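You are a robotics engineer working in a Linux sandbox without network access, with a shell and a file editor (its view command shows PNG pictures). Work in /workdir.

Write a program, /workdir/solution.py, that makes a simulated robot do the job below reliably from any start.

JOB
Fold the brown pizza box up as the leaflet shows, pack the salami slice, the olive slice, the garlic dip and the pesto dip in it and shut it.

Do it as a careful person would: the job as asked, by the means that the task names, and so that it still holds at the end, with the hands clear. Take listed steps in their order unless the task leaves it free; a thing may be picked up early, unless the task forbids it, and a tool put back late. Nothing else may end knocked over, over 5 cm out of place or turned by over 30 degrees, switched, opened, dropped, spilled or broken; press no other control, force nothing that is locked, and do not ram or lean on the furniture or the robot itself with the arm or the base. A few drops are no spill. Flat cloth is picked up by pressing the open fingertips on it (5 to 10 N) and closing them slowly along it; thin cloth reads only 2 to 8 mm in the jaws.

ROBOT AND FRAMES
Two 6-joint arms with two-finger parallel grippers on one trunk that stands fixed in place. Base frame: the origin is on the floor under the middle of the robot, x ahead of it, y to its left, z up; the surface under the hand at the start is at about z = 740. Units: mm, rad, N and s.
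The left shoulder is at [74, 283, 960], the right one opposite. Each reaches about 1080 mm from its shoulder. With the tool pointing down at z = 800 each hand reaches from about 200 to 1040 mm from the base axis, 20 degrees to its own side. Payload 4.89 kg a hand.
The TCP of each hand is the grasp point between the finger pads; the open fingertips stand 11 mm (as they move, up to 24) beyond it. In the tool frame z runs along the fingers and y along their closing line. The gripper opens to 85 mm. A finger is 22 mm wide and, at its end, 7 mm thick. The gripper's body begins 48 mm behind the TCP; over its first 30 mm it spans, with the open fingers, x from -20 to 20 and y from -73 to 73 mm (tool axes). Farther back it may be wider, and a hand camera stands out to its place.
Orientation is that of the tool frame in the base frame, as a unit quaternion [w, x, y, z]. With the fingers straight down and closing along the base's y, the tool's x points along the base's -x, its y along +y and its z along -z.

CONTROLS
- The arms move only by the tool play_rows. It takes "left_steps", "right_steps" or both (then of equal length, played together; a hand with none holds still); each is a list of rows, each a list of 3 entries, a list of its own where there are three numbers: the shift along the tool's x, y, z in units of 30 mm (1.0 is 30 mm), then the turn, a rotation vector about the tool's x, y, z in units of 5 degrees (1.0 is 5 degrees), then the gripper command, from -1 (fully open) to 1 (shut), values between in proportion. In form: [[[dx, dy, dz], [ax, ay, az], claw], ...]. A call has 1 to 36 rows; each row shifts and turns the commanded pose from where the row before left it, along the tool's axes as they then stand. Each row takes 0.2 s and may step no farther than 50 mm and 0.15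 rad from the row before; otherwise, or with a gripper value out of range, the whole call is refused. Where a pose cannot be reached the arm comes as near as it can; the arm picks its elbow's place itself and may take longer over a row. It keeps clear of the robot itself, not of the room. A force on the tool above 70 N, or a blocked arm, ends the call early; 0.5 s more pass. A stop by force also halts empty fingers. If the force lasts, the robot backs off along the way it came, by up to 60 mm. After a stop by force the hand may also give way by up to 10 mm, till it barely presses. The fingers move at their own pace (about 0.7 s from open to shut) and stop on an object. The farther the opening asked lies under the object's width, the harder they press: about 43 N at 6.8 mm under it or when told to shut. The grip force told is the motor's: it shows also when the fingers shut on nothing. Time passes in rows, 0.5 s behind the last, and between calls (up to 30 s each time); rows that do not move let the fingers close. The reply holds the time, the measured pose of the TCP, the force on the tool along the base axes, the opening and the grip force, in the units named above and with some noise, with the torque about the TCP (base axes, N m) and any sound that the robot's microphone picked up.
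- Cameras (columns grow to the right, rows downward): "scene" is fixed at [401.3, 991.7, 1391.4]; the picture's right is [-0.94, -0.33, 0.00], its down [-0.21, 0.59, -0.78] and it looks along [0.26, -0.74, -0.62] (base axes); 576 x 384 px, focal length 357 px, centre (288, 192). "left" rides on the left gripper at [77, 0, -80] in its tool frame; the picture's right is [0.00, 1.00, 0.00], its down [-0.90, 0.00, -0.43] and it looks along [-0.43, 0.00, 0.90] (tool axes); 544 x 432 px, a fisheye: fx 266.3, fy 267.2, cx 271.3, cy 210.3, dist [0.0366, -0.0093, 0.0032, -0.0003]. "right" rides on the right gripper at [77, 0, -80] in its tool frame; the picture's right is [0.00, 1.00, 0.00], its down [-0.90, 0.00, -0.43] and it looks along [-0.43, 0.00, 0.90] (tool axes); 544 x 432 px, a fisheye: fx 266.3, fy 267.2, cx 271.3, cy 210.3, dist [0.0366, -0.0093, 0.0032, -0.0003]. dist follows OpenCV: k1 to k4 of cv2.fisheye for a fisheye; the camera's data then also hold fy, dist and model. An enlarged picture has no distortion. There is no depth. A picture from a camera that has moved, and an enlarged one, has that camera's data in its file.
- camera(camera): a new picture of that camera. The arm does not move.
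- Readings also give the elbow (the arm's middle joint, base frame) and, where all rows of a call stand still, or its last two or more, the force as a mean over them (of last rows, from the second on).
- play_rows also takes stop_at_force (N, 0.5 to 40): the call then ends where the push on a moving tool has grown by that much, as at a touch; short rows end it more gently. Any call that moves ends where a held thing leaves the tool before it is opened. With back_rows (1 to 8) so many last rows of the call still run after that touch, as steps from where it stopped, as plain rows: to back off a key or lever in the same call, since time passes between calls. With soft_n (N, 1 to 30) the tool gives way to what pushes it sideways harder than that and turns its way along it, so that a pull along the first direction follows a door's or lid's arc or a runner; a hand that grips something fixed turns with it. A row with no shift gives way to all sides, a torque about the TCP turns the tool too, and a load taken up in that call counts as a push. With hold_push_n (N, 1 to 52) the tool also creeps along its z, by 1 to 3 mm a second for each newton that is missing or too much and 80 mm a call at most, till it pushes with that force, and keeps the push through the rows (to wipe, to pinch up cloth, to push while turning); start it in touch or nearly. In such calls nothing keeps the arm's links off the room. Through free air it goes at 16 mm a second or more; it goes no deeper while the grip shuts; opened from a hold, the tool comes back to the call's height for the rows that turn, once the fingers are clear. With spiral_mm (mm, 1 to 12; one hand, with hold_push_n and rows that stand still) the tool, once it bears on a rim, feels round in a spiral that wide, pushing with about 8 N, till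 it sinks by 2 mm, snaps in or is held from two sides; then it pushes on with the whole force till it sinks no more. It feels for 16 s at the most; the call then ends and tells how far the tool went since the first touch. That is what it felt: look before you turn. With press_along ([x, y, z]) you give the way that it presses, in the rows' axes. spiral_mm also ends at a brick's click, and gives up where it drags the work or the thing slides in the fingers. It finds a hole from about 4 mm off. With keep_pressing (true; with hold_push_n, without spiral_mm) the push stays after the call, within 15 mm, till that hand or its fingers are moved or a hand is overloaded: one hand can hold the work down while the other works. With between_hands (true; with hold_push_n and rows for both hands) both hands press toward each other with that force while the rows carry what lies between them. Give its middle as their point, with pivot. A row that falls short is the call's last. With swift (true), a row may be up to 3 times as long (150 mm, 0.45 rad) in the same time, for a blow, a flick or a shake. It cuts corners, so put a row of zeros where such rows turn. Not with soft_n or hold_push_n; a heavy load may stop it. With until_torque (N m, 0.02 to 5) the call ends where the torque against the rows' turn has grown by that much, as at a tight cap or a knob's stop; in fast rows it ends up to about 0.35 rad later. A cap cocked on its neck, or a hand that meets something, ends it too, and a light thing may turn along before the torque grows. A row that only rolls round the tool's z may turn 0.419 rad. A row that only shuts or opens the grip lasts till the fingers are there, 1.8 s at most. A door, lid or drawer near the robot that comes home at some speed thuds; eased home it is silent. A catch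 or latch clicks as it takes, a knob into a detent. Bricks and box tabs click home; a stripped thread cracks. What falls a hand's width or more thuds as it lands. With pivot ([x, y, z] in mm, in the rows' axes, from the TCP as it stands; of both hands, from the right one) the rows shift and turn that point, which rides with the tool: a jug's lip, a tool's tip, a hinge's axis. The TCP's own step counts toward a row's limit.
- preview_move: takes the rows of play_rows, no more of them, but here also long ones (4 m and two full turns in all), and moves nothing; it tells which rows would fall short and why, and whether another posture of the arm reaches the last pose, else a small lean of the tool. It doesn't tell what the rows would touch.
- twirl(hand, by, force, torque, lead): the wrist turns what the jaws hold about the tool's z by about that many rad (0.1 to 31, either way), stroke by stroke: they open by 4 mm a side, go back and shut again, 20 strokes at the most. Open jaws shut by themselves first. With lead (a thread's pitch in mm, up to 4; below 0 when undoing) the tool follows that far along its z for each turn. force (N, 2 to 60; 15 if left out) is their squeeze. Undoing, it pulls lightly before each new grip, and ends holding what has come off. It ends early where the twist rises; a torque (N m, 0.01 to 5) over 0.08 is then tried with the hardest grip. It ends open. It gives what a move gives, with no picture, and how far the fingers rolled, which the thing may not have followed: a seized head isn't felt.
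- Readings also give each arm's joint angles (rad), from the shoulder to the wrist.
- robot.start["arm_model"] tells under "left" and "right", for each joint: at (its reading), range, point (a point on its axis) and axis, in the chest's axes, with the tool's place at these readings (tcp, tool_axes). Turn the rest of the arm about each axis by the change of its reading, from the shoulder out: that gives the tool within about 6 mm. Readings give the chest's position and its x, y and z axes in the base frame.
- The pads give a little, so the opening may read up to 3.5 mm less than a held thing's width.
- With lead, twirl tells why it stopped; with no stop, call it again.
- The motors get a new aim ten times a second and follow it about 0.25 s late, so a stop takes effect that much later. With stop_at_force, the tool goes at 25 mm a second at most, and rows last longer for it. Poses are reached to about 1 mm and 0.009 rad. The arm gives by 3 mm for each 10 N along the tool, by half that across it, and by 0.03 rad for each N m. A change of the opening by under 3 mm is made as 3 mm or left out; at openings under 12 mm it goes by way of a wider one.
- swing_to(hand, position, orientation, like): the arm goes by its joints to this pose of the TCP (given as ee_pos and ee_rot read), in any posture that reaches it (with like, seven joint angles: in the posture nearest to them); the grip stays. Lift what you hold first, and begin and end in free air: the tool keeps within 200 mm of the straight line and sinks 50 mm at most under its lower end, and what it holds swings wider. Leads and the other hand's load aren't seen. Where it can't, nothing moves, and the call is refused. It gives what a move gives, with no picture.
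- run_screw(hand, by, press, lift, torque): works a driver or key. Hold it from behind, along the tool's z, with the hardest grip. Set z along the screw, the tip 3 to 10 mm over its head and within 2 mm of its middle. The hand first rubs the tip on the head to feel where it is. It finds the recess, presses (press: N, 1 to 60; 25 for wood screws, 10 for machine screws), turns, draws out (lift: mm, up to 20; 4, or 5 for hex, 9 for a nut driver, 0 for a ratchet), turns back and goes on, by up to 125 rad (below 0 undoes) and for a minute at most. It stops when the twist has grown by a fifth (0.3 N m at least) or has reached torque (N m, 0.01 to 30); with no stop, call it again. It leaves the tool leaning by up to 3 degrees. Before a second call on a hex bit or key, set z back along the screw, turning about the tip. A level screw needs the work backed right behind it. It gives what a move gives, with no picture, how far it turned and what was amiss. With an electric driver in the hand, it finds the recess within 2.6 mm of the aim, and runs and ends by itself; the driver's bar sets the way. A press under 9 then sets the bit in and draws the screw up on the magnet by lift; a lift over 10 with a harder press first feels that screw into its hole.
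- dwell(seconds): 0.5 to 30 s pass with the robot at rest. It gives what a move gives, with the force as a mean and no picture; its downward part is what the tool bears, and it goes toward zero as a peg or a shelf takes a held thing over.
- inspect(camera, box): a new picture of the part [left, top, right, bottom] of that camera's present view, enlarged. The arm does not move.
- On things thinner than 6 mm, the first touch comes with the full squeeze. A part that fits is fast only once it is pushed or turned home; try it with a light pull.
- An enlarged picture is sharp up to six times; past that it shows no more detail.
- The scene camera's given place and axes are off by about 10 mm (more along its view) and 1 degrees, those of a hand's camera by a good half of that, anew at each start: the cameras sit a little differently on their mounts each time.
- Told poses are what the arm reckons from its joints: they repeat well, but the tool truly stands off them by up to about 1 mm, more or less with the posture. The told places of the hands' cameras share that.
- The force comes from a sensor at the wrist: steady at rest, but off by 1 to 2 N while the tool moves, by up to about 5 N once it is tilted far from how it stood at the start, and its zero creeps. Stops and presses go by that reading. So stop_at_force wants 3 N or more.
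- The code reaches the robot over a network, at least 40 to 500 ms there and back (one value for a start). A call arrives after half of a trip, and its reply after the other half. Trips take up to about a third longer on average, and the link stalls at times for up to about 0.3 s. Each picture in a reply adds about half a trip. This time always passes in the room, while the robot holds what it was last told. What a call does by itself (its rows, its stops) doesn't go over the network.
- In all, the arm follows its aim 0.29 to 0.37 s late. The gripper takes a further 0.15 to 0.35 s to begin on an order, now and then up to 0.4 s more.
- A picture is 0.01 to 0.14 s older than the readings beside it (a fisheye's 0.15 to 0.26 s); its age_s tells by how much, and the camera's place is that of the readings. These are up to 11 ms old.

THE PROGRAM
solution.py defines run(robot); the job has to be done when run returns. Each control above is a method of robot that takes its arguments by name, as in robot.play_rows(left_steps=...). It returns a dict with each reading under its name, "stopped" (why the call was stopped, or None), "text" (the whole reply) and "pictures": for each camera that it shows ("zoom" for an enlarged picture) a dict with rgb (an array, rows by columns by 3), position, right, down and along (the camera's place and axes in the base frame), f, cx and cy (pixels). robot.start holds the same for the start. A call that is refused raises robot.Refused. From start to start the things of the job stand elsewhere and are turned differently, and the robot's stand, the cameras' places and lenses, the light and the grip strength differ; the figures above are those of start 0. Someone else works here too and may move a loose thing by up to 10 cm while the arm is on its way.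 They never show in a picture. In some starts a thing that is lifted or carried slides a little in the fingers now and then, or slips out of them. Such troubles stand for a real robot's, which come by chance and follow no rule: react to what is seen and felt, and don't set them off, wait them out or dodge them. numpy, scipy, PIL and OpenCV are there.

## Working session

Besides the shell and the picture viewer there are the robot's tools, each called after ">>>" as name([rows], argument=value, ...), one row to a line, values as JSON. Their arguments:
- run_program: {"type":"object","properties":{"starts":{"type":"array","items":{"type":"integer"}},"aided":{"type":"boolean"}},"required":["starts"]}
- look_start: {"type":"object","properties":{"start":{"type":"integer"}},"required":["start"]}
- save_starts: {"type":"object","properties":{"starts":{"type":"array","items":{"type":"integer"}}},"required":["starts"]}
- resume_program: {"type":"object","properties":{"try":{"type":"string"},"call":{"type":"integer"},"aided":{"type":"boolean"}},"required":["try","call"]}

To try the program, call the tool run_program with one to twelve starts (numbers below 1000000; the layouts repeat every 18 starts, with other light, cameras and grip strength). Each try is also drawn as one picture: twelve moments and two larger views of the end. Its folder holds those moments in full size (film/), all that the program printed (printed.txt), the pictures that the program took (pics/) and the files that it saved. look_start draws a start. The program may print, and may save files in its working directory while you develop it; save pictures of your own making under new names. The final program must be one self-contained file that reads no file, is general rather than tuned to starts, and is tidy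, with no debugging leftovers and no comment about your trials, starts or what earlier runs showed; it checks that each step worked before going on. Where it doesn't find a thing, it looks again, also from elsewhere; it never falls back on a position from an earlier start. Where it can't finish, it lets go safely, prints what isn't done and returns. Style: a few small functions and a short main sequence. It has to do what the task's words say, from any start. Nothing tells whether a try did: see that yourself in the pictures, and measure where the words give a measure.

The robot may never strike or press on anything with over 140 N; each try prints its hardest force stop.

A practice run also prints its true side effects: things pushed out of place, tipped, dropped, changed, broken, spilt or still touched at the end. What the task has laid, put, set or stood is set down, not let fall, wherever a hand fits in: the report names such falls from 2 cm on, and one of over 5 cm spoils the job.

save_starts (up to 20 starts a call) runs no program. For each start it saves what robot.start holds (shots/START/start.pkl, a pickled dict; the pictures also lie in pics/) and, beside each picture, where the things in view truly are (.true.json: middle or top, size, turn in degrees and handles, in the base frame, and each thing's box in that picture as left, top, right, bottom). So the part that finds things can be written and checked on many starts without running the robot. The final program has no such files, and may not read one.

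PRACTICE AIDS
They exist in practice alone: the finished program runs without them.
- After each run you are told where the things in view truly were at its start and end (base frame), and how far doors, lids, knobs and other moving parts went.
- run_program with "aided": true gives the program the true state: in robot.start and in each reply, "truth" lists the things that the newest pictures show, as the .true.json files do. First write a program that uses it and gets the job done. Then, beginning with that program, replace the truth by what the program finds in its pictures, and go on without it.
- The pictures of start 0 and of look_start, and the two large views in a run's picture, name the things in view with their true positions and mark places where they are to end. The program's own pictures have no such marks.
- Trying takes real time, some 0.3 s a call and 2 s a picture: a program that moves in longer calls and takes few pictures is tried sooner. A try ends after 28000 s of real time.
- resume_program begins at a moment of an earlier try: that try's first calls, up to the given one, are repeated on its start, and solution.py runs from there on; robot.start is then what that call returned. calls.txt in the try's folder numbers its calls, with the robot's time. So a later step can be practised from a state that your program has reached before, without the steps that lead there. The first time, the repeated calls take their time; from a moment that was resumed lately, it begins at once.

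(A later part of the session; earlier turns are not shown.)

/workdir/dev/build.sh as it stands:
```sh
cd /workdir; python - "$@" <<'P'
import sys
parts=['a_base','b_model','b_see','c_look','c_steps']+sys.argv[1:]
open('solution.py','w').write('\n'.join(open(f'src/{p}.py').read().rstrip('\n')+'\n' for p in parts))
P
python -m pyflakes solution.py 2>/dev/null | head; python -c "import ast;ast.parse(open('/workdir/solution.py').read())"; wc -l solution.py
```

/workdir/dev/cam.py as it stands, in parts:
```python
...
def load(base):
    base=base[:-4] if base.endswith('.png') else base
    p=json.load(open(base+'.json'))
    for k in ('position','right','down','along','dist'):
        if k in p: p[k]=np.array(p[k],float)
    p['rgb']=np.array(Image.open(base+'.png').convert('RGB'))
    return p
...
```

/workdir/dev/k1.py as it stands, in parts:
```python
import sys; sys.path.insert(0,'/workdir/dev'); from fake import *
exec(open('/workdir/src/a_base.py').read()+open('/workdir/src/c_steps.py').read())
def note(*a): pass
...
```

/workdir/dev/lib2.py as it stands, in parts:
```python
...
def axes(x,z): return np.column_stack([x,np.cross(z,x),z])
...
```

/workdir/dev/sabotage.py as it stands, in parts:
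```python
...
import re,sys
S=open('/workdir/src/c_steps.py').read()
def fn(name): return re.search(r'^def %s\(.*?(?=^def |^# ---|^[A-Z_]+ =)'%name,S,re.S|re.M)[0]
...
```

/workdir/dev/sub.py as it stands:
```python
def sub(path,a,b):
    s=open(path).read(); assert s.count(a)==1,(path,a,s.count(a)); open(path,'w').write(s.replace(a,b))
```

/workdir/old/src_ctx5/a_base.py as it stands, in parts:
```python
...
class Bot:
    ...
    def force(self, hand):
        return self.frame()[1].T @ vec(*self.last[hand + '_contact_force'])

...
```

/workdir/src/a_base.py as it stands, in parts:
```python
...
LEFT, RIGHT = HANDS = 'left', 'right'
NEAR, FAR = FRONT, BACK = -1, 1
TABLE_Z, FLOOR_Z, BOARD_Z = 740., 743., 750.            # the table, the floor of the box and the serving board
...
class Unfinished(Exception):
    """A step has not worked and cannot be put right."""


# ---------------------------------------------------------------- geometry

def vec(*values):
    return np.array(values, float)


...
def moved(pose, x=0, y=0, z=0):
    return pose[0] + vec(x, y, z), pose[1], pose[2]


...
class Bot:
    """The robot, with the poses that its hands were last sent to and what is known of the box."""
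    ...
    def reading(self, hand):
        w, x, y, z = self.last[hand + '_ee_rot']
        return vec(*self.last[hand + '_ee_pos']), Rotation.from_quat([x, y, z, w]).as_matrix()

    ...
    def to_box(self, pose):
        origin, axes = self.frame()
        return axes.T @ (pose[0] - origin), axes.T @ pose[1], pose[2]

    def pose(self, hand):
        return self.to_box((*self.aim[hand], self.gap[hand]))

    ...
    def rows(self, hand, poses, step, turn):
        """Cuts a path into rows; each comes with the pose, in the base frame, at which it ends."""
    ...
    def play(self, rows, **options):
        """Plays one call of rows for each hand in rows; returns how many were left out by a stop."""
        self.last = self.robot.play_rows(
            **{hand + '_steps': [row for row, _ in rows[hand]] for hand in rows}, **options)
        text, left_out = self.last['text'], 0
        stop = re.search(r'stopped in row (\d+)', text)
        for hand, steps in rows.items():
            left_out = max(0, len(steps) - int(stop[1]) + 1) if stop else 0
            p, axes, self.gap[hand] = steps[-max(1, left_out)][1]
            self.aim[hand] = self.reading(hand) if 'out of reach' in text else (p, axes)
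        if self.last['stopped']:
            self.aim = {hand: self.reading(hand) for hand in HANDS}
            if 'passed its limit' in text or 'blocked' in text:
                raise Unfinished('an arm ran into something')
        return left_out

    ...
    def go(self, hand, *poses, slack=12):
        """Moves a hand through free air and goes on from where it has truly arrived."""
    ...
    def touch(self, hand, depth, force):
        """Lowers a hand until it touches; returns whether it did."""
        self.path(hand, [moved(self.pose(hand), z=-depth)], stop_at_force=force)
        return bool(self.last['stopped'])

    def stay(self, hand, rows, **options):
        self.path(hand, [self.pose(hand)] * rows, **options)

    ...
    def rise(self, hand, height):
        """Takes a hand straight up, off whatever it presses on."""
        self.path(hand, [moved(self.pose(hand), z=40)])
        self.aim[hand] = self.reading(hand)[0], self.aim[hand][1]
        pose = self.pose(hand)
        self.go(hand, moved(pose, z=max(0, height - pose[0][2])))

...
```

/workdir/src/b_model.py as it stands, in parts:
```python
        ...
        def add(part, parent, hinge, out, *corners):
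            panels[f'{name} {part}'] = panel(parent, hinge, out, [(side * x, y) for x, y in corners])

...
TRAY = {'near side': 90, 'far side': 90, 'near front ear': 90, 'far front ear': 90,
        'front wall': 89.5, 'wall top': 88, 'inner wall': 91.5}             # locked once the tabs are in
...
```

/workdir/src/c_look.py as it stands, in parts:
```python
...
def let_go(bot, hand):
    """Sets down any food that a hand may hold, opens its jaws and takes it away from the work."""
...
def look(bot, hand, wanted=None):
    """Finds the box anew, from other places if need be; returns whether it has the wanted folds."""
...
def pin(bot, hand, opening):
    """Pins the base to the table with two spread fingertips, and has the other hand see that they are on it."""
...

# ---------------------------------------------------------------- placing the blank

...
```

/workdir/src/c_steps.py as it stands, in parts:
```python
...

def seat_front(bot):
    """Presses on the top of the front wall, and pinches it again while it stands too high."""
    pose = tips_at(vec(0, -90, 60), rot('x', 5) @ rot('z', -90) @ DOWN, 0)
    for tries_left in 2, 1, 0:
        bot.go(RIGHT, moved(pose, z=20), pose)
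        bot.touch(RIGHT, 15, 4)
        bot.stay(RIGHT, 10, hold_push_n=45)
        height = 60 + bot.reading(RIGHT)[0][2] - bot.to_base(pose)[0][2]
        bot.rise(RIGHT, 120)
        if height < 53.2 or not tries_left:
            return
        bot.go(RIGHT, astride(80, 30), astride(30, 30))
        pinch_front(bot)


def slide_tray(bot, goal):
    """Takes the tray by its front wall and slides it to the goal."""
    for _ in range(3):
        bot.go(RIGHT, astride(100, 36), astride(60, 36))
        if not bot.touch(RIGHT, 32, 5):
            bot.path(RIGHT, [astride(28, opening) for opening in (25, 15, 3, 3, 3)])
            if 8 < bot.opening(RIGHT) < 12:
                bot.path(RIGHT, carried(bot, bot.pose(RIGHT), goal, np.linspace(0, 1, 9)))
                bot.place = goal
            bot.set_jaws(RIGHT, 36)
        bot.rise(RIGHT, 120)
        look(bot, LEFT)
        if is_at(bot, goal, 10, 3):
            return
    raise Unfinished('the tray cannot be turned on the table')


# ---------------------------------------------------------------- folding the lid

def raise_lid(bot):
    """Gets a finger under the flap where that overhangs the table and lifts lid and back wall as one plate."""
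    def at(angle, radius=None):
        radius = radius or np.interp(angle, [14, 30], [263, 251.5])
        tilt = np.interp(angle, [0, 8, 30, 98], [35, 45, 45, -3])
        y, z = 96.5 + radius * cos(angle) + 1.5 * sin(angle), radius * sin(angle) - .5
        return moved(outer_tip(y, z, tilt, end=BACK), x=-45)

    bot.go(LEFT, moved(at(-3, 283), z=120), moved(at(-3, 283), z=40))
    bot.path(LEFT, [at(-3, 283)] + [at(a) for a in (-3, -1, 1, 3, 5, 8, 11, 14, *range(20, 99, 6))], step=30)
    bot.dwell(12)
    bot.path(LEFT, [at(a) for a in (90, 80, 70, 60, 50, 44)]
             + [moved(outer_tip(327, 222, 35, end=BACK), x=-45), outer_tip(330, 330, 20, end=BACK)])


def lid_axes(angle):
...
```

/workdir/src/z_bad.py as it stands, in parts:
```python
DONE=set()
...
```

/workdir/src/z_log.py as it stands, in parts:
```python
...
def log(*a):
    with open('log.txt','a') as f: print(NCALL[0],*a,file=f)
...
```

```bash
cd /workdir && python - <<'E'
exec(open('dev/sub.py').read())
f='src/a_base.py'
sub(f,'''    """A step has not worked and cannot be put right."""
''','''    """A step has not worked and cannot be put right."""


class Overloaded(Unfinished):
    """The arms have stopped because a hand met too much force."""
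''')
sub(f,"raise Unfinished('an arm ran into something')","raise Overloaded('a hand met too much force')")
sub(f,"""NEAR, FAR = FRONT""","""OTHER = {LEFT: RIGHT, RIGHT: LEFT}
NEAR, FAR = FRONT""")
f='src/c_look.py'
s=open(f).read()
a=s[s.index("    for _ in range(3):\n        place = bot.place\n"):s.index("# ---------------------------------------------------------------- placing")]
b='''    for _ in range(3):
        place = bot.place
        bot.go(hand, moved(pose, z=100), moved(pose, z=58))
        with suppress(Overloaded):
            on_base = bot.touch(hand, 70, 5) and bot.pose(hand)[0][2] < pose[0][2] + 6
            if on_base:
                bot.stay(hand, 5, hold_push_n=45, keep_pressing=True, press_along=(axes.T @ vec(0, 0, -1)).tolist())
            look(bot, OTHER[hand])
            if on_base and np.linalg.norm((bot.place - place)[:2]) < 10:
                return
        bot.rise(hand, 170)
    raise Unfinished('the base cannot be held down')


def try_fold(bot, hand, wanted, fold, *arguments):
    """Makes a fold while the other hand pins the base; returns whether a look shows that it has taken."""
    try:
        fold(bot, *arguments)
    except Overloaded:                                  # such a stop also ends the other hand's hold
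        let_go(bot, hand)
        look(bot, hand, wanted)
        pin(bot, OTHER[hand], bot.gap[OTHER[hand]])
    return look(bot, hand, wanted)


def make_fold(bot, hand, wanted, fold, *arguments):
    """Makes a fold until it has taken."""
    if not any(try_fold(bot, hand, wanted, fold, *arguments) for _ in range(3)):
        raise Unfinished(f'the {list(wanted)[-1]} will not stay folded')


'''
sub(f,a,b)
sub('src/c_steps.py','''        seat_front(bot)
        if look(bot, RIGHT, TRAY):
''','''        if try_fold(bot, RIGHT, TRAY, seat_front):
''')
E
cat > src/z_jolt.py <<'E'

# ends a fold's n-th path early, as a force stop of the pinning hand would
import random
PLANS=[{'fold_side':(3,.2),'fold_ear':(2,.5),'fold_front':(3,.4),'seat_front':(3,.5),'raise_lid':(2,.5),'fold_wing':(3,.3),'fold_flap':(3,.3)},
       {'fold_side':(3,.6),'fold_ear':(2,.9),'fold_front':(6,.6),'raise_lid':(2,.9),'fold_wing':(7,.7),'fold_flap':(3,.9)},
       {'fold_side':(3,.95),'fold_ear':(2,.2),'fold_front':(7,.6),'raise_lid':(2,.2),'fold_wing':(3,.9),'fold_flap':(2,.9)},
       {'fold_side':(3,.4),'fold_ear':(3,.3),'fold_front':(4,.7),'raise_lid':(3,.3),'fold_wing':(6,.7),'fold_flap':(4,.4)}]
J={'n':None,'plan':None}; DONE=set()
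_try=try_fold
def try_fold(bot,hand,wanted,fold,*a):
    if J['plan'] is None: J['plan']=int(bot.robot.start['left_ee_pos'][0]*10)%4; log('PLAN',J['plan'])
    key=(fold.__name__,a); P=PLANS[J['plan']]; log('ATTEMPT',key)
    if key not in DONE and key[0] in P: J['n'],J['share']=P[key[0]]
    DONE.add(key)
    return _try(bot,hand,wanted,fold,*a)
_path=Bot.path
def path(self,hand,poses,step=40,turn=.13,**o):
    if J['n'] is not None:
        J['n']-=1
        if J['n']==0:
            J['n']=None; rows=self.rows(hand,poses,step,turn); k=max(1,int(len(rows)*J['share']))
            _path(self,hand,[self.to_box(p) for _,p in rows[:k]],48,.148,**o)
            self.aim={h:self.reading(h) for h in HANDS}
            _path(self,OTHER[hand],[moved(self.pose(OTHER[hand]),z=.5)])
            log('JOLT',k,len(rows)); raise Overloaded('jolt')
    return _path(self,hand,poses,step,turn,**o)
Bot.path=path
def pack(bot): pass
E
bash dev/build.sh z_log z_jolt; python - <<'E'
import pickle,glob,json
for s in list(range(154,178)):
    import os
    d=glob.glob(f'/workdir/runs/09[1-4]_start{s}')[0]
    p=json.load(open(d+'/pics/000_left.json'))
    print(s,end=':'); print(round(p['position'][0],1),end=' ')
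E
```

```text
1301 solution.py
154:561.3 155:454.7 156:563.5 157:488.7 158:593.3 159:518.1 160:576.6 161:622.9 162:557.9 163:534.0 164:459.5 165:466.4 166:498.9 167:498.2 168:515.7 169:629.3 170:444.9 171:638.5 172:500.5 173:537.1 174:615.9 175:598.2 176:476.7 177:503.1 
```

>>> run_program(starts=[178,179,180,181,182,183], aided=true)

```text
start 178: the program ran to its end; ended at 545 s after 221 calls; force stops 0; side effects: none; picture: runs/098_start178/film.png
truly, at the start (base frame, mm): brown pizza box middle [747.0, 289.0, 741.0], turned 4.0 degrees; salami slice middle [700.0, -42.0, 760.0], turned -100.0 degrees; brown pizza box inside top [747.0, 291.0, 743.0], turned 4.0 degrees; olive slice middle [781.0, -56.0, 760.0], turned -100.0 degrees; garlic dip middle [869.0, -36.0, 763.0], turned -100.0 degrees; pesto dip middle [896.0, -112.0, 763.0], turned -100.0 degrees; soap valve middle [648.0, -255.0, 752.0], turned -90.0 degrees; bristle head middle [578.0, -325.0, 759.0], turned -90.0 degrees; pump spring middle [678.0, -325.0, 753.0], turned -90.0 degrees; brown pizza box left side middle [631.0, 281.0, 741.0], turned to 0.0 degrees (shut 90.0, open 0.0); pump piston middle [748.0, -280.0, 754.0], turned -90.0 degrees; brown pizza box left back ear middle [622.0, 402.0, 741.0], turned to 0.0 degrees (shut 90.0, open 0.0); brown pizza box left front ear middle [640.0, 159.0, 741.0], turned to -0.0 degrees (shut 90.0, open 0.0); brush stand middle [658.0, -440.0, 751.0], turned -90.0 degrees; serving board middle [798.0, -59.0, 745.0], turned -100.0 degrees; brown pizza box back wall middle [739.0, 411.0, 741.0], turned to -0.0 degrees (shut 90.0, open 0.0)
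truly, at the end (base frame, mm): brown pizza box middle [667.0, 271.0, 741.0], turned -1.0 degrees; salami slice middle [700.0, -42.0, 760.0], turned -100.0 degrees; brown pizza box inside top [667.0, 273.0, 743.0], turned -1.0 degrees; olive slice middle [781.0, -56.0, 760.0], turned -100.0 degrees; garlic dip middle [869.0, -36.0, 763.0], turned -100.0 degrees; pesto dip middle [896.0, -112.0, 763.0], turned -100.0 degrees; brown pizza box back wall middle [669.0, 393.0, 742.0], turned to 0.1 degrees (shut 90.0, open 0.0); brown pizza box right back ear middle [769.0, 391.0, 765.0], turned to 0.0 degrees (shut 90.0, open 0.0); brown pizza box left back ear middle [570.0, 394.0, 765.0], turned to 0.0 degrees (shut 90.0, open 0.0); brown pizza box right side middle [767.0, 269.0, 765.0], turned to 70.5 degrees (shut 90.0, open 0.0); brown pizza box left side middle [567.0, 273.0, 765.0], turned to 71.3 degrees (shut 90.0, open 0.0); brown pizza box inner wall middle [665.0, 152.0, 811.0], turned to 5.2 degrees (shut 90.0, open 0.0); brown pizza box right front ear middle [737.0, 176.0, 775.0], turned to 87.6 degrees (shut 90.0, open 0.0); brown pizza box left front ear middle [593.0, 177.0, 775.0], turned to 84.9 degrees (shut 90.0, open 0.0); brown pizza box wall top middle [664.0, 144.0, 784.0], turned to 51.2 degrees (shut 90.0, open 0.0); brown pizza box lid middle [671.0, 510.0, 742.0], turned to -0.1 degrees (shut 90.0, open 0.0)
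truly, parts that move: brown pizza box left side turns from 90 (shut) to 0 (open) degrees: 0 at the start, 0 to 127.7 on the way, 71.3 at the end; brown pizza box left back ear turns from 90 (shut) to 0 (open) degrees: 0 at the start, 0 to 0 on the way, 0 at the end; brown pizza box left front ear turns from 90 (shut) to 0 (open) degrees: -0 at the start, -0 to 145.4 on the way, 84.9 at the end; brown pizza box back wall turns from 90 (shut) to 0 (open) degrees: -0 at the start, -0 to 0.5 on the way, 0.1 at the end; brown pizza box lid turns from 90 (shut) to 0 (open) degrees: 0 at the start, -0.5 to 0 on the way, -0.1 at the end; brown pizza box left lid wing turns from 90 (shut) to 0 (open) degrees: 0 at the start, 0 to 0.1 on the way, 0.1 at the end; brown pizza box right back ear turns from 90 (shut) to 0 (open) degrees: 0 at the start, 0 to 0 on the way, 0 at the end; brown pizza box right lid wing turns from 90 (shut) to 0 (open) degrees: 0 at the start, 0 to 0.1 on the way, 0.1 at the end
Stopped, as the inner wall will not stay folded. Not done: folding the tray, folding the lid, packing the food, shutting the box

start 179: the program ran to its end; ended at 1142 s after 449 calls; force stops 0; side effects: none; picture: runs/098_start179/film.png
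truly, at the start (base frame, mm): brown pizza box middle [636.0, 145.0, 741.0], turned -10.0 degrees; salami slice middle [616.0, -226.0, 760.0], turned -75.0 degrees; brown pizza box inside top [636.0, 147.0, 743.0], turned -10.0 degrees; olive slice middle [696.0, -205.0, 760.0], turned -75.0 degrees; garlic dip middle [767.0, -150.0, 763.0], turned -75.0 degrees; pesto dip middle [824.0, -207.0, 763.0], turned -75.0 degrees; pump piston middle [698.0, -430.0, 754.0], turned -90.0 degrees; serving board middle [713.0, -200.0, 745.0], turned -75.0 degrees; soap valve middle [598.0, -405.0, 752.0], turned -90.0 degrees; brown pizza box left side middle [521.0, 166.0, 741.0], turned to 0.0 degrees (shut 90.0, open 0.0); pump spring middle [628.0, -475.0, 753.0], turned -90.0 degrees; brown pizza box left back ear middle [543.0, 286.0, 741.0], turned to 0.0 degrees (shut 90.0, open 0.0); brown pizza box back wall middle [658.0, 265.0, 741.0], turned to -0.0 degrees (shut 90.0, open 0.0); brown pizza box left front ear middle [499.0, 46.0, 741.0], turned to -0.0 degrees (shut 90.0, open 0.0); bristle head middle [528.0, -475.0, 759.0], turned -90.0 degrees; brown pizza box front wall middle [614.0, 26.0, 741.0], turned to -0.0 degrees (shut 90.0, open 0.0)
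truly, at the end (base frame, mm): brown pizza box middle [661.0, 165.0, 741.0], turned 15.0 degrees; salami slice middle [616.0, -226.0, 760.0], turned -75.0 degrees; brown pizza box inside top [661.0, 166.0, 743.0], turned 15.0 degrees; olive slice middle [696.0, -205.0, 760.0], turned -75.0 degrees; garlic dip middle [767.0, -150.0, 763.0], turned -75.0 degrees; pesto dip middle [824.0, -207.0, 763.0], turned -75.0 degrees; brown pizza box wall top middle [686.0, 74.0, 792.0], turned to 86.0 degrees (shut 90.0, open 0.0); brown pizza box lid flap middle [683.0, 82.0, 771.0], turned to 87.2 degrees (shut 90.0, open 0.0); brown pizza box front wall middle [686.0, 71.0, 767.0], turned to 89.4 degrees (shut 90.0, open 0.0); brown pizza box inner wall middle [685.0, 78.0, 767.0], turned to 93.1 degrees (shut 90.0, open 0.0); brown pizza box left front ear middle [625.0, 58.0, 767.0], turned to 89.6 degrees (shut 90.0, open 0.0); brown pizza box lid middle [659.0, 171.0, 792.0], turned to 92.5 degrees (shut 90.0, open 0.0); brown pizza box right lid wing middle [743.0, 191.0, 772.0], turned to 92.8 degrees (shut 90.0, open 0.0); brown pizza box right side middle [750.0, 189.0, 767.0], turned to 89.7 degrees (shut 90.0, open 0.0); brown pizza box left lid wing middle [577.0, 146.0, 772.0], turned to 91.6 degrees (shut 90.0, open 0.0); brown pizza box left side middle [573.0, 141.0, 767.0], turned to 89.8 degrees (shut 90.0, open 0.0)
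truly, parts that move: brown pizza box left side turns from 90 (shut) to 0 (open) degrees: 0 at the start, 0 to 140.6 on the way, 89.8 at the end; brown pizza box left back ear turns from 90 (shut) to 0 (open) degrees: 0 at the start, -12.5 to 143 on the way, 89.4 at the end; brown pizza box back wall turns from 90 (shut) to 0 (open) degrees: -0 at the start, -0 to 90.5 on the way, 87.5 at the end; brown pizza box left front ear turns from 90 (shut) to 0 (open) degrees: -0 at the start, -12.5 to 138.3 on the way, 89.6 at the end; brown pizza box front wall turns from 90 (shut) to 0 (open) degrees: -0 at the start, -0.1 to 90.6 on the way, 89.4 at the end; brown pizza box lid turns from 90 (shut) to 0 (open) degrees: 0 at the start, -0.4 to 92.5 on the way, 92.5 at the end; brown pizza box left lid wing turns from 90 (shut) to 0 (open) degrees: 0 at the start, 0 to 153.7 on the way, 91.6 at the end; brown pizza box right back ear turns from 90 (shut) to 0 (open) degrees: 0 at the start, -4.5 to 144.5 on the way, 89.4 at the end
Stopped, as a hand met too much force. Not done: shutting the box

start 180: the program ran to its end; ended at 1345 s after 519 calls; force stops 0; side effects: none; picture: runs/098_start180/film.png
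truly, at the start (base frame, mm): brown pizza box middle [662.0, 275.0, 741.0], turned 18.0 degrees; salami slice middle [921.0, -108.0, 760.0], turned 73.0 degrees; brown pizza box inside top [662.0, 276.0, 743.0], turned 18.0 degrees; olive slice middle [843.0, -83.0, 760.0], turned 73.0 degrees; garlic dip middle [753.0, -92.0, 763.0], turned 73.0 degrees; pesto dip middle [736.0, -13.0, 763.0], turned 73.0 degrees; soap valve middle [598.0, -255.0, 752.0], turned -90.0 degrees; pump piston middle [698.0, -280.0, 754.0], turned -90.0 degrees; pump spring middle [628.0, -325.0, 753.0], turned -90.0 degrees; brown pizza box left side middle [551.0, 239.0, 741.0], turned to 0.0 degrees (shut 90.0, open 0.0); bristle head middle [528.0, -325.0, 759.0], turned -90.0 degrees; brown pizza box left front ear middle [589.0, 123.0, 741.0], turned to -0.0 degrees (shut 90.0, open 0.0); brown pizza box left back ear middle [515.0, 355.0, 741.0], turned to 0.0 degrees (shut 90.0, open 0.0); brush stand middle [608.0, -440.0, 751.0], turned -90.0 degrees; brown pizza box front wall middle [700.0, 159.0, 741.0], turned to -0.0 degrees (shut 90.0, open 0.0); brown pizza box back wall middle [625.0, 391.0, 741.0], turned to -0.0 degrees (shut 90.0, open 0.0)
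truly, at the end (base frame, mm): brown pizza box middle [666.0, 188.0, 741.0], turned 15.0 degrees; salami slice middle [921.0, -108.0, 760.0], turned 73.0 degrees; brown pizza box inside top [665.0, 190.0, 743.0], turned 15.0 degrees; olive slice middle [843.0, -83.0, 760.0], turned 73.0 degrees; garlic dip middle [753.0, -92.0, 763.0], turned 73.0 degrees; pesto dip middle [736.0, -13.0, 763.0], turned 73.0 degrees; brown pizza box wall top middle [689.0, 98.0, 792.0], turned to 86.3 degrees (shut 90.0, open 0.0); brown pizza box lid flap middle [687.0, 106.0, 772.0], turned to 87.3 degrees (shut 90.0, open 0.0); brown pizza box front wall middle [690.0, 95.0, 767.0], turned to 89.4 degrees (shut 90.0, open 0.0); brown pizza box inner wall middle [688.0, 101.0, 767.0], turned to 92.9 degrees (shut 90.0, open 0.0); brown pizza box lid middle [664.0, 195.0, 792.0], turned to 92.3 degrees (shut 90.0, open 0.0); brown pizza box right lid wing middle [748.0, 213.0, 772.0], turned to 93.2 degrees (shut 90.0, open 0.0); brown pizza box right side middle [755.0, 211.0, 767.0], turned to 89.2 degrees (shut 90.0, open 0.0); brown pizza box left lid wing middle [581.0, 170.0, 772.0], turned to 92.5 degrees (shut 90.0, open 0.0); brown pizza box left side middle [577.0, 165.0, 767.0], turned to 89.9 degrees (shut 90.0, open 0.0); serving board middle [825.0, -78.0, 745.0], turned 73.0 degrees
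truly, parts that move: brown pizza box left side turns from 90 (shut) to 0 (open) degrees: 0 at the start, 0 to 139.7 on the way, 89.9 at the end; brown pizza box left front ear turns from 90 (shut) to 0 (open) degrees: -0 at the start, -10.7 to 140.4 on the way, 89.6 at the end; brown pizza box left back ear turns from 90 (shut) to 0 (open) degrees: 0 at the start, -10.7 to 144.2 on the way, 89.4 at the end; brown pizza box front wall turns from 90 (shut) to 0 (open) degrees: -0 at the start, -0.1 to 90.6 on the way, 89.4 at the end; brown pizza box back wall turns from 90 (shut) to 0 (open) degrees: -0 at the start, -0.1 to 90.5 on the way, 87.5 at the end; brown pizza box lid turns from 90 (shut) to 0 (open) degrees: 0 at the start, -1.3 to 92.3 on the way, 92.3 at the end; brown pizza box left lid wing turns from 90 (shut) to 0 (open) degrees: 0 at the start, 0 to 155.1 on the way, 92.5 at the end; brown pizza box right lid wing turns from 90 (shut) to 0 (open) degrees: 0 at the start, -0.3 to 156.5 on the way, 93.2 at the end

start 181: the program ran to its end; ended at 1353 s after 499 calls; force stops 0; side effects: none; picture: runs/098_start181/film.png
truly, at the start (base frame, mm): brown pizza box middle [809.0, 128.0, 741.0], turned 2.0 degrees; salami slice middle [740.0, -165.0, 760.0], turned -96.0 degrees; brown pizza box inside top [809.0, 130.0, 743.0], turned 2.0 degrees; olive slice middle [821.0, -174.0, 760.0], turned -96.0 degrees; garlic dip middle [907.0, -148.0, 763.0], turned -96.0 degrees; pesto dip middle [940.0, -222.0, 763.0], turned -96.0 degrees; soap valve middle [748.0, -405.0, 752.0], turned -90.0 degrees; bristle head middle [678.0, -475.0, 759.0], turned -90.0 degrees; pump spring middle [778.0, -475.0, 753.0], turned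 -90.0 degrees; brown pizza box left side middle [692.0, 124.0, 741.0], turned to 0.0 degrees (shut 90.0, open 0.0); brown pizza box left back ear middle [689.0, 245.0, 741.0], turned to 0.0 degrees (shut 90.0, open 0.0); pump piston middle [848.0, -430.0, 754.0], turned -90.0 degrees; brown pizza box left front ear middle [697.0, 2.0, 741.0], turned to -0.0 degrees (shut 90.0, open 0.0); serving board middle [839.0, -175.0, 745.0], turned -96.0 degrees; brush stand middle [758.0, -590.0, 751.0], turned -90.0 degrees; brown pizza box left lid wing middle [695.0, 366.0, 741.0], turned to 0.0 degrees (shut 90.0, open 0.0)
truly, at the end (base frame, mm): brown pizza box middle [782.0, 136.0, 741.0], turned 19.0 degrees; salami slice middle [740.0, -165.0, 760.0], turned -96.0 degrees; brown pizza box inside top [781.0, 138.0, 743.0], turned 19.0 degrees; olive slice middle [821.0, -174.0, 760.0], turned -96.0 degrees; garlic dip middle [907.0, -148.0, 763.0], turned -96.0 degrees; pesto dip middle [940.0, -222.0, 763.0], turned -96.0 degrees; brown pizza box wall top middle [813.0, 48.0, 792.0], turned to 86.2 degrees (shut 90.0, open 0.0); brown pizza box lid flap middle [810.0, 56.0, 773.0], turned to 87.7 degrees (shut 90.0, open 0.0); brown pizza box front wall middle [814.0, 45.0, 767.0], turned to 89.4 degrees (shut 90.0, open 0.0); brown pizza box inner wall middle [811.0, 52.0, 767.0], turned to 93.0 degrees (shut 90.0, open 0.0); brown pizza box left front ear middle [754.0, 28.0, 767.0], turned to 89.6 degrees (shut 90.0, open 0.0); brown pizza box lid middle [779.0, 143.0, 793.0], turned to 91.8 degrees (shut 90.0, open 0.0); brown pizza box right lid wing middle [860.0, 168.0, 773.0], turned to 97.7 degrees (shut 90.0, open 0.0); brown pizza box right side middle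 [868.0, 167.0, 767.0], turned to 89.1 degrees (shut 90.0, open 0.0); brown pizza box left lid wing middle [700.0, 112.0, 773.0], turned to 95.1 degrees (shut 90.0, open 0.0); brown pizza box left side middle [695.0, 106.0, 767.0], turned to 89.2 degrees (shut 90.0, open 0.0)
truly, parts that move: brown pizza box left side turns from 90 (shut) to 0 (open) degrees: 0 at the start, 0 to 136.6 on the way, 89.2 at the end; brown pizza box left back ear turns from 90 (shut) to 0 (open) degrees: 0 at the start, -4.3 to 144 on the way, 89.4 at the end; brown pizza box left front ear turns from 90 (shut) to 0 (open) degrees: -0 at the start, -4.3 to 137.4 on the way, 89.6 at the end; brown pizza box left lid wing turns from 90 (shut) to 0 (open) degrees: 0 at the start, -0.3 to 159.1 on the way, 95.1 at the end; brown pizza box back wall turns from 90 (shut) to 0 (open) degrees: -0 at the start, -0 to 90.5 on the way, 87.5 at the end; brown pizza box lid turns from 90 (shut) to 0 (open) degrees: 0 at the start, -1.2 to 91.8 on the way, 91.8 at the end; brown pizza box right lid wing turns from 90 (shut) to 0 (open) degrees: 0 at the start, 0 to 163.7 on the way, 97.7 at the end; brown pizza box right back ear turns from 90 (shut) to 0 (open) degrees: 0 at the start, -7.1 to 141.4 on the way, 89.5 at the end

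start 182: the program ran to its end; ended at 1187 s after 423 calls; force stops 0; side effects: none; picture: runs/098_start182/film.png
truly, at the start (base frame, mm): brown pizza box middle [755.0, 115.0, 741.0], turned -9.0 degrees; salami slice middle [907.0, -225.0, 760.0], turned 86.0 degrees; brown pizza box inside top [755.0, 117.0, 743.0], turned -9.0 degrees; olive slice middle [825.0, -219.0, 760.0], turned 86.0 degrees; garlic dip middle [740.0, -248.0, 763.0], turned 86.0 degrees; pesto dip middle [705.0, -175.0, 763.0], turned 86.0 degrees; bristle head middle [628.0, -475.0, 759.0], turned -90.0 degrees; soap valve middle [698.0, -405.0, 752.0], turned -90.0 degrees; pump spring middle [728.0, -475.0, 753.0], turned -90.0 degrees; pump piston middle [798.0, -430.0, 754.0], turned -90.0 degrees; brown pizza box left back ear middle [659.0, 253.0, 741.0], turned to 0.0 degrees (shut 90.0, open 0.0); brown pizza box left side middle [639.0, 134.0, 741.0], turned to 0.0 degrees (shut 90.0, open 0.0); brush stand middle [708.0, -590.0, 751.0], turned -90.0 degrees; serving board middle [808.0, -217.0, 745.0], turned 86.0 degrees; brown pizza box left front ear middle [620.0, 13.0, 741.0], turned to -0.0 degrees (shut 90.0, open 0.0); brown pizza box left lid wing middle [688.0, 370.0, 741.0], turned to 0.0 degrees (shut 90.0, open 0.0)
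truly, at the end (base frame, mm): brown pizza box middle [728.0, 144.0, 741.0], turned 18.0 degrees; salami slice middle [907.0, -225.0, 760.0], turned 86.0 degrees; brown pizza box inside top [728.0, 145.0, 743.0], turned 18.0 degrees; olive slice middle [825.0, -219.0, 760.0], turned 86.0 degrees; garlic dip middle [740.0, -248.0, 763.0], turned 86.0 degrees; pesto dip middle [705.0, -175.0, 763.0], turned 86.0 degrees; brown pizza box wall top middle [757.0, 55.0, 792.0], turned to 86.8 degrees (shut 90.0, open 0.0); brown pizza box lid flap middle [754.0, 62.0, 772.0], turned to 87.4 degrees (shut 90.0, open 0.0); brown pizza box front wall middle [758.0, 51.0, 767.0], turned to 89.4 degrees (shut 90.0, open 0.0); brown pizza box inner wall middle [755.0, 58.0, 767.0], turned to 92.4 degrees (shut 90.0, open 0.0); brown pizza box lid middle [726.0, 150.0, 792.0], turned to 92.2 degrees (shut 90.0, open 0.0); brown pizza box right lid wing middle [809.0, 173.0, 772.0], turned to 93.5 degrees (shut 90.0, open 0.0); brown pizza box right side middle [815.0, 171.0, 767.0], turned to 90.0 degrees (shut 90.0, open 0.0); brown pizza box left lid wing middle [645.0, 121.0, 772.0], turned to 92.4 degrees (shut 90.0, open 0.0); brown pizza box left side middle [641.0, 116.0, 767.0], turned to 90.4 degrees (shut 90.0, open 0.0); leaflet middle [1023.0, 149.0, 885.0], turned -92.0 degrees
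truly, parts that move: brown pizza box left back ear turns from 90 (shut) to 0 (open) degrees: 0 at the start, -11.5 to 145.1 on the way, 89.5 at the end; brown pizza box left side turns from 90 (shut) to 0 (open) degrees: 0 at the start, 0 to 140.1 on the way, 90.4 at the end; brown pizza box left front ear turns from 90 (shut) to 0 (open) degrees: -0 at the start, -11.5 to 138.7 on the way, 89.6 at the end; brown pizza box left lid wing turns from 90 (shut) to 0 (open) degrees: 0 at the start, 0 to 154.9 on the way, 92.4 at the end; brown pizza box back wall turns from 90 (shut) to 0 (open) degrees: -0 at the start, -0 to 90.5 on the way, 87.5 at the end; brown pizza box lid turns from 90 (shut) to 0 (open) degrees: 0 at the start, -0.4 to 92.2 on the way, 92.2 at the end; brown pizza box right back ear turns from 90 (shut) to 0 (open) degrees: 0 at the start, -6.6 to 144.1 on the way, 89.4 at the end; brown pizza box right lid wing turns from 90 (shut) to 0 (open) degrees: 0 at the start, 0 to 156.9 on the way, 93.5 at the end

start 183: the program ran to its end; ended at 574 s after 234 calls; force stops 1, the hardest at 70 N; side effects: none; picture: runs/098_start183/film.png
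truly, at the start (base frame, mm): brown pizza box middle [716.0, 198.0, 741.0], turned 0.0 degrees; salami slice middle [622.0, -218.0, 760.0], turned -64.0 degrees; brown pizza box inside top [716.0, 200.0, 743.0], turned 0.0 degrees; olive slice middle [696.0, -182.0, 760.0], turned -64.0 degrees; garlic dip middle [755.0, -114.0, 763.0], turned -64.0 degrees; pesto dip middle [822.0, -159.0, 763.0], turned -64.0 degrees; soap valve middle [648.0, -355.0, 752.0], turned -90.0 degrees; pump spring middle [678.0, -425.0, 753.0], turned -90.0 degrees; pump piston middle [748.0, -380.0, 754.0], turned -90.0 degrees; bristle head middle [578.0, -425.0, 759.0], turned -90.0 degrees; brown pizza box back wall middle [716.0, 320.0, 741.0], turned to -0.0 degrees (shut 90.0, open 0.0); brown pizza box left back ear middle [599.0, 319.0, 741.0], turned to 0.0 degrees (shut 90.0, open 0.0); brown pizza box left side middle [599.0, 198.0, 741.0], turned to 0.0 degrees (shut 90.0, open 0.0); brush stand middle [658.0, -540.0, 751.0], turned -90.0 degrees; brown pizza box lid middle [715.0, 437.0, 741.0], turned to 0.0 degrees (shut 90.0, open 0.0); brown pizza box left lid wing middle [609.0, 440.0, 741.0], turned to 0.0 degrees (shut 90.0, open 0.0)
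truly, at the end (base frame, mm): brown pizza box middle [669.0, 170.0, 741.0], turned -1.0 degrees; salami slice middle [622.0, -218.0, 760.0], turned -64.0 degrees; brown pizza box inside top [669.0, 171.0, 743.0], turned -1.0 degrees; olive slice middle [696.0, -182.0, 760.0], turned -64.0 degrees; garlic dip middle [755.0, -114.0, 763.0], turned -64.0 degrees; pesto dip middle [822.0, -159.0, 763.0], turned -64.0 degrees; brown pizza box back wall middle [672.0, 291.0, 742.0], turned to 0.0 degrees (shut 90.0, open 0.0); brown pizza box left back ear middle [572.0, 293.0, 765.0], turned to 0.0 degrees (shut 90.0, open 0.0); brown pizza box right back ear middle [771.0, 289.0, 765.0], turned to 0.0 degrees (shut 90.0, open 0.0); brown pizza box left side middle [570.0, 172.0, 765.0], turned to 70.7 degrees (shut 90.0, open 0.0); brown pizza box right side middle [769.0, 168.0, 765.0], turned to 71.9 degrees (shut 90.0, open 0.0); brown pizza box inner wall middle [667.0, 49.0, 811.0], turned to 4.4 degrees (shut 90.0, open 0.0); brown pizza box left front ear middle [595.0, 75.0, 775.0], turned to 84.1 degrees (shut 90.0, open 0.0); brown pizza box right front ear middle [739.0, 70.0, 774.0], turned to 80.5 degrees (shut 90.0, open 0.0); brown pizza box lid middle [675.0, 408.0, 742.0], turned to -0.0 degrees (shut 90.0, open 0.0); brown pizza box wall top middle [667.0, 42.0, 784.0], turned to 47.8 degrees (shut 90.0, open 0.0)
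truly, parts that move: brown pizza box back wall turns from 90 (shut) to 0 (open) degrees: -0 at the start, -0 to 0.4 on the way, 0 at the end; brown pizza box left back ear turns from 90 (shut) to 0 (open) degrees: 0 at the start, 0 to 0 on the way, 0 at the end; brown pizza box left side turns from 90 (shut) to 0 (open) degrees: 0 at the start, 0 to 126.1 on the way, 70.7 at the end; brown pizza box lid turns from 90 (shut) to 0 (open) degrees: 0 at the start, -0.4 to 0 on the way, -0 at the end; brown pizza box left lid wing turns from 90 (shut) to 0 (open) degrees: 0 at the start, 0 to 0.2 on the way, 0.1 at the end; brown pizza box right back ear turns from 90 (shut) to 0 (open) degrees: 0 at the start, 0 to 0 on the way, 0 at the end; brown pizza box right lid wing turns from 90 (shut) to 0 (open) degrees: 0 at the start, 0 to 0.1 on the way, 0.1 at the end; brown pizza box front wall turns from 90 (shut) to 0 (open) degrees: -0 at the start, -0.1 to 91.9 on the way, 51.3 at the end
Stopped, as the inner wall will not stay folded. Not done: folding the tray, folding the lid, packing the food, shutting the box
```

```bash
cd /workdir && for d in runs/098_*; do echo "== $d $(grep PLAN $d/log.txt) $(cat $d/printed.txt)"; grep -E "ATTEMPT|JOLT|limit|blocked" $d/log.txt | sed -E "s/^[0-9]+ //; s/ATTEMPT \('//; s/fold_//; s/', \(/(/; s/'(left|right)', //; s/JOLT.*/J/; s/\)\)/)/" | cut -c1-60 | tr '\n' ' '; echo; done
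```

```text
== runs/098_start178 38 PLAN 2 Stopped, as the inner wall will not stay folded. Not done: folding the tray, folding the lid, packing the food, shutting the box
side(-1,) J side(1,) J ear(-1, -1) J ear(-1, -1) ear(1, -1) J ear(1, -1) front() J front() front() 
== runs/098_start179 38 PLAN 3 Stopped, as a hand met too much force. Not done: shutting the box
side(-1,) J side(-1,) side(1,) J side(1,) ear(-1, -1) J ear(1, -1) J front() J front() seat_front() ear(-1, 1) J ear(1, 1) J raise_lid() J wing(-1,) J wing(-1,) wing(1,) J wing(1,) flap() J look r (6.0 -143.7 199.4) d (0.0 0.0 0.0) F (0.0 0.0 -0.7) o let_go r (3.0 -142.6 199.4) d (0.0 0.0 0.0) F (0.6 0.0 -0.4) 
== runs/098_start180 38 PLAN 0 
side(-1,) J side(-1,) side(1,) J side(1,) ear(-1, -1) J ear(-1, -1) ear(1, -1) J ear(1, -1) front() J front() seat_front() J ear(-1, 1) J ear(-1, 1) ear(1, 1) J ear(1, 1) raise_lid() J raise_lid() wing(-1,) J wing(-1,) wing(1,) J wing(1,) flap() J flap() 
== runs/098_start181 38 PLAN 0 
side(-1,) J side(-1,) side(1,) J side(1,) ear(-1, -1) J ear(-1, -1) ear(1, -1) J ear(1, -1) front() J front() seat_front() J ear(-1, 1) J ear(-1, 1) ear(1, 1) J ear(1, 1) raise_lid() J raise_lid() wing(-1,) J wing(-1,) wing(1,) J wing(1,) flap() J flap() 
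== runs/098_start182 38 PLAN 3 
side(-1,) J side(-1,) side(1,) J side(1,) ear(-1, -1) J ear(1, -1) J front() J front() seat_front() ear(-1, 1) J ear(1, 1) J raise_lid() J wing(-1,) J wing(-1,) wing(1,) J wing(1,) flap() J 
== runs/098_start183 38 PLAN 2 Stopped, as the inner wall will not stay folded. Not done: folding the tray, folding the lid, packing the food, shutting the box
side(-1,) J side(1,) J ear(-1, -1) J ear(-1, -1) ear(1, -1) J ear(1, -1) front() J front() front() pinch_front r (1.3 -83.5 75.4) d (0.0 0.0 0.0) F (-3.9 -3.4  
```

```bash
cd /workdir && tail -32 runs/098_start179/log.txt | cut -c1-300; grep -l "blocked" runs/0[5-9]*/log.txt
```

```text
419 park r (0.4 -43.4 209.6) d (-0.1 0.1 -0.3) F (0.9 1.0 0.1) op 49.6 0.0 | (-0.3 -0.0 -1.1) 
420 park r (0.1 -43.5 210.0) d (-0.3 -0.0 0.4) F (0.4 0.8 0.5) op 49.6 0.1 | (0.3 -0.3 -0.9) 
421 park r (-79.8 -230.0 200.3) d (0.2 0.0 0.3) F (0.9 0.9 1.2) op 49.6 0.1 | (0.4 -0.3 -1.0) 
422 look l (33.8 110.0 300.2) d (-1.2 -0.0 0.2) F (0.3 -0.1 0.2) op 85.1 0.0 | (0.7 0.4 1.1) 
423 T (nan nan nan) FL=66 FW=89 IW=93 LFE=90 LW=92 RFE=90 RW=93 WT=86
423 FIT - True 377 err (nan nan nan) dev () [377, 377, 377]
424 swing_lid r (0.1 -130.1 43.2) d (0.1 -0.0 0.4) F (0.5 0.7 1.5) op 49.6 0.1 | (0.1 -0.0 -0.6) 
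425 swing_lid r (-0.2 -114.8 42.4) d (-0.2 -0.7 -0.4) F (1.1 0.4 0.5) op 49.6 0.1 | (0.1 0.2 -0.9) 
426 swing_lid l (-0.1 379.3 99.1) d (-0.1 -0.3 0.6) F (0.6 -1.9 0.8) op 50.4 0.1 | (0.8 1.2 1.0) 
427 swing_lid l (-0.0 105.4 68.4) d (-0.0 1.5 1.3) F (0.7 4.8 2.5) op 50.9 1.5 | (0.1 -3.9 0.8) 
428 swing_lid l (0.1 88.3 67.5) d (0.1 1.4 0.4) F (1.0 4.0 1.2) op 60.8 1.4 | (0.3 -2.9 0.7) 
429 shut_lid r (-0.1 -170.5 122.7) d (-0.1 -0.4 -0.1) F (0.2 1.0 0.2) op 49.6 0.0 | (0.8 -0.0 2.0) 
430 grip_crease r (-0.2 -80.0 186.9) d (-0.2 -0.1 -0.9) F (0.4 0.3 0.6) op 49.6 0.1 | (0.0 -0.6 2.1) 
431 grip_crease r (-0.3 -75.1 127.0) d (-0.3 -0.6 -0.5) F (0.0 0.5 0.5) op 49.6 0.4 | (0.4 -1.1 1.0) 
432 tuck_flap r (-0.4 -96.0 81.1) d (-0.4 -0.3 1.4) F (1.7 2.2 4.9) op 20.8 0.1 | (0.6 -0.8 0.3) 
433 tuck_flap r (-0.1 -65.1 107.6) d (-0.1 -1.8 -0.4) F (0.5 0.1 0.5) op 0.0 27.8 | (1.8 -0.9 0.0) 
434 tuck_flap r (0.2 -64.1 76.6) d (0.2 -0.7 -0.4) F (0.2 0.5 1.8) op 0.0 27.1 | (1.3 -0.8 -0.1) 
435 shut_lid r (-0.2 -94.1 176.8) d (-0.2 -0.7 -0.2) F (0.2 0.7 0.4) op 0.0 27.1 | (1.1 -0.8 0.3) 
436 park r (-0.3 -93.9 216.3) d (-0.3 -0.5 -0.7) F (0.6 0.4 -0.1) op 0.0 27.4 | (1.2 -1.3 0.1) 
437 park r (-0.4 -93.6 216.5) d (-0.1 0.2 0.2) F (0.5 0.7 0.4) op 0.0 27.1 | (1.0 -1.3 0.4) 
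438 park r (-78.7 -229.1 200.4) d (1.3 0.9 0.4) F (0.3 0.3 0.8) op 0.0 28.0 | (0.6 -1.1 0.3) 
439 shut_lid l (-0.7 207.7 307.1) d (-0.7 0.8 0.0) F (0.1 -1.2 0.1) op 60.5 0.1 | (0.3 0.6 0.8) 
440 dwell (0.7 -1.3 0.1) (0.2 0.8 0.9)
441 look r (6.0 -143.7 199.4) d (0.0 0.0 0.0) F (0.0 0.0 -0.7) op 85.1 0.1 | (0.7 -1.4 -0.3) the right wrist leant on something, up to 98 N stops so far: 1 stopped in row 6 (right hand): the arm was blocked; the commanded pose is now the measured one
442 set_jaws l (0.1 207.8 306.7) d (0.4 -0.4 -0.4) F (0.4 -1.2 -0.3) op 76.5 0.1 | (0.3 0.0 -0.4) the right wrist leant on something, up to 38 N hardest press of base, trunk or arm so far: 38 N stops so far: 1
443 dwell (0.4 -1.5 -0.4) (0.3 0.0 -0.3)
444 let_go l (-0.6 234.1 336.7) d (-0.2 -0.5 -0.5) F (0.7 -2.6 -0.2) op 76.5 0.0 | (0.1 0.2 -0.3) the right wrist leant on something, up to 40 N hardest press of base, trunk or arm so far: 40 N stops so far: 1
445 let_go l (-0.1 234.2 377.2) d (0.3 -0.4 0.0) F (0.7 -1.4 0.2) op 76.5 0.1 | (0.2 0.0 -0.4) the right wrist leant on something, up to 42 N hardest press of base, trunk or arm so far: 41 N stops so far: 1
446 let_go l (-0.2 234.1 376.8) d (-0.0 -0.1 -0.4) F (0.9 -1.8 -0.4) op 76.5 0.1 | (0.2 0.0 -0.2) the right wrist leant on something, up to 37 N hardest press of base, trunk or arm so far: 41 N stops so far: 1
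447 set_jaws r (5.2 -143.8 199.9) d (-0.7 -0.0 0.5) F (0.2 0.0 -0.3) op 85.1 0.0 | (0.2 -1.1 -0.2) the right wrist leant on something, up to 37 N hardest press of base, trunk or arm so far: 41 N stops so far: 1
448 dwell (0.4 -1.3 -0.5) (0.2 -0.1 -0.3)
449 let_go r (3.0 -142.6 199.4) d (0.0 0.0 0.0) F (0.6 0.0 -0.4) op 85.1 0.0 | (0.3 -1.2 0.4) the right wrist leant on something, up to 64 N hardest press of base, trunk or arm so far: 58 N stops so far: 2 stopped in row 1 (right hand): the arm was blocked (hand on something outside); the comm
runs/098_start179/log.txt
```

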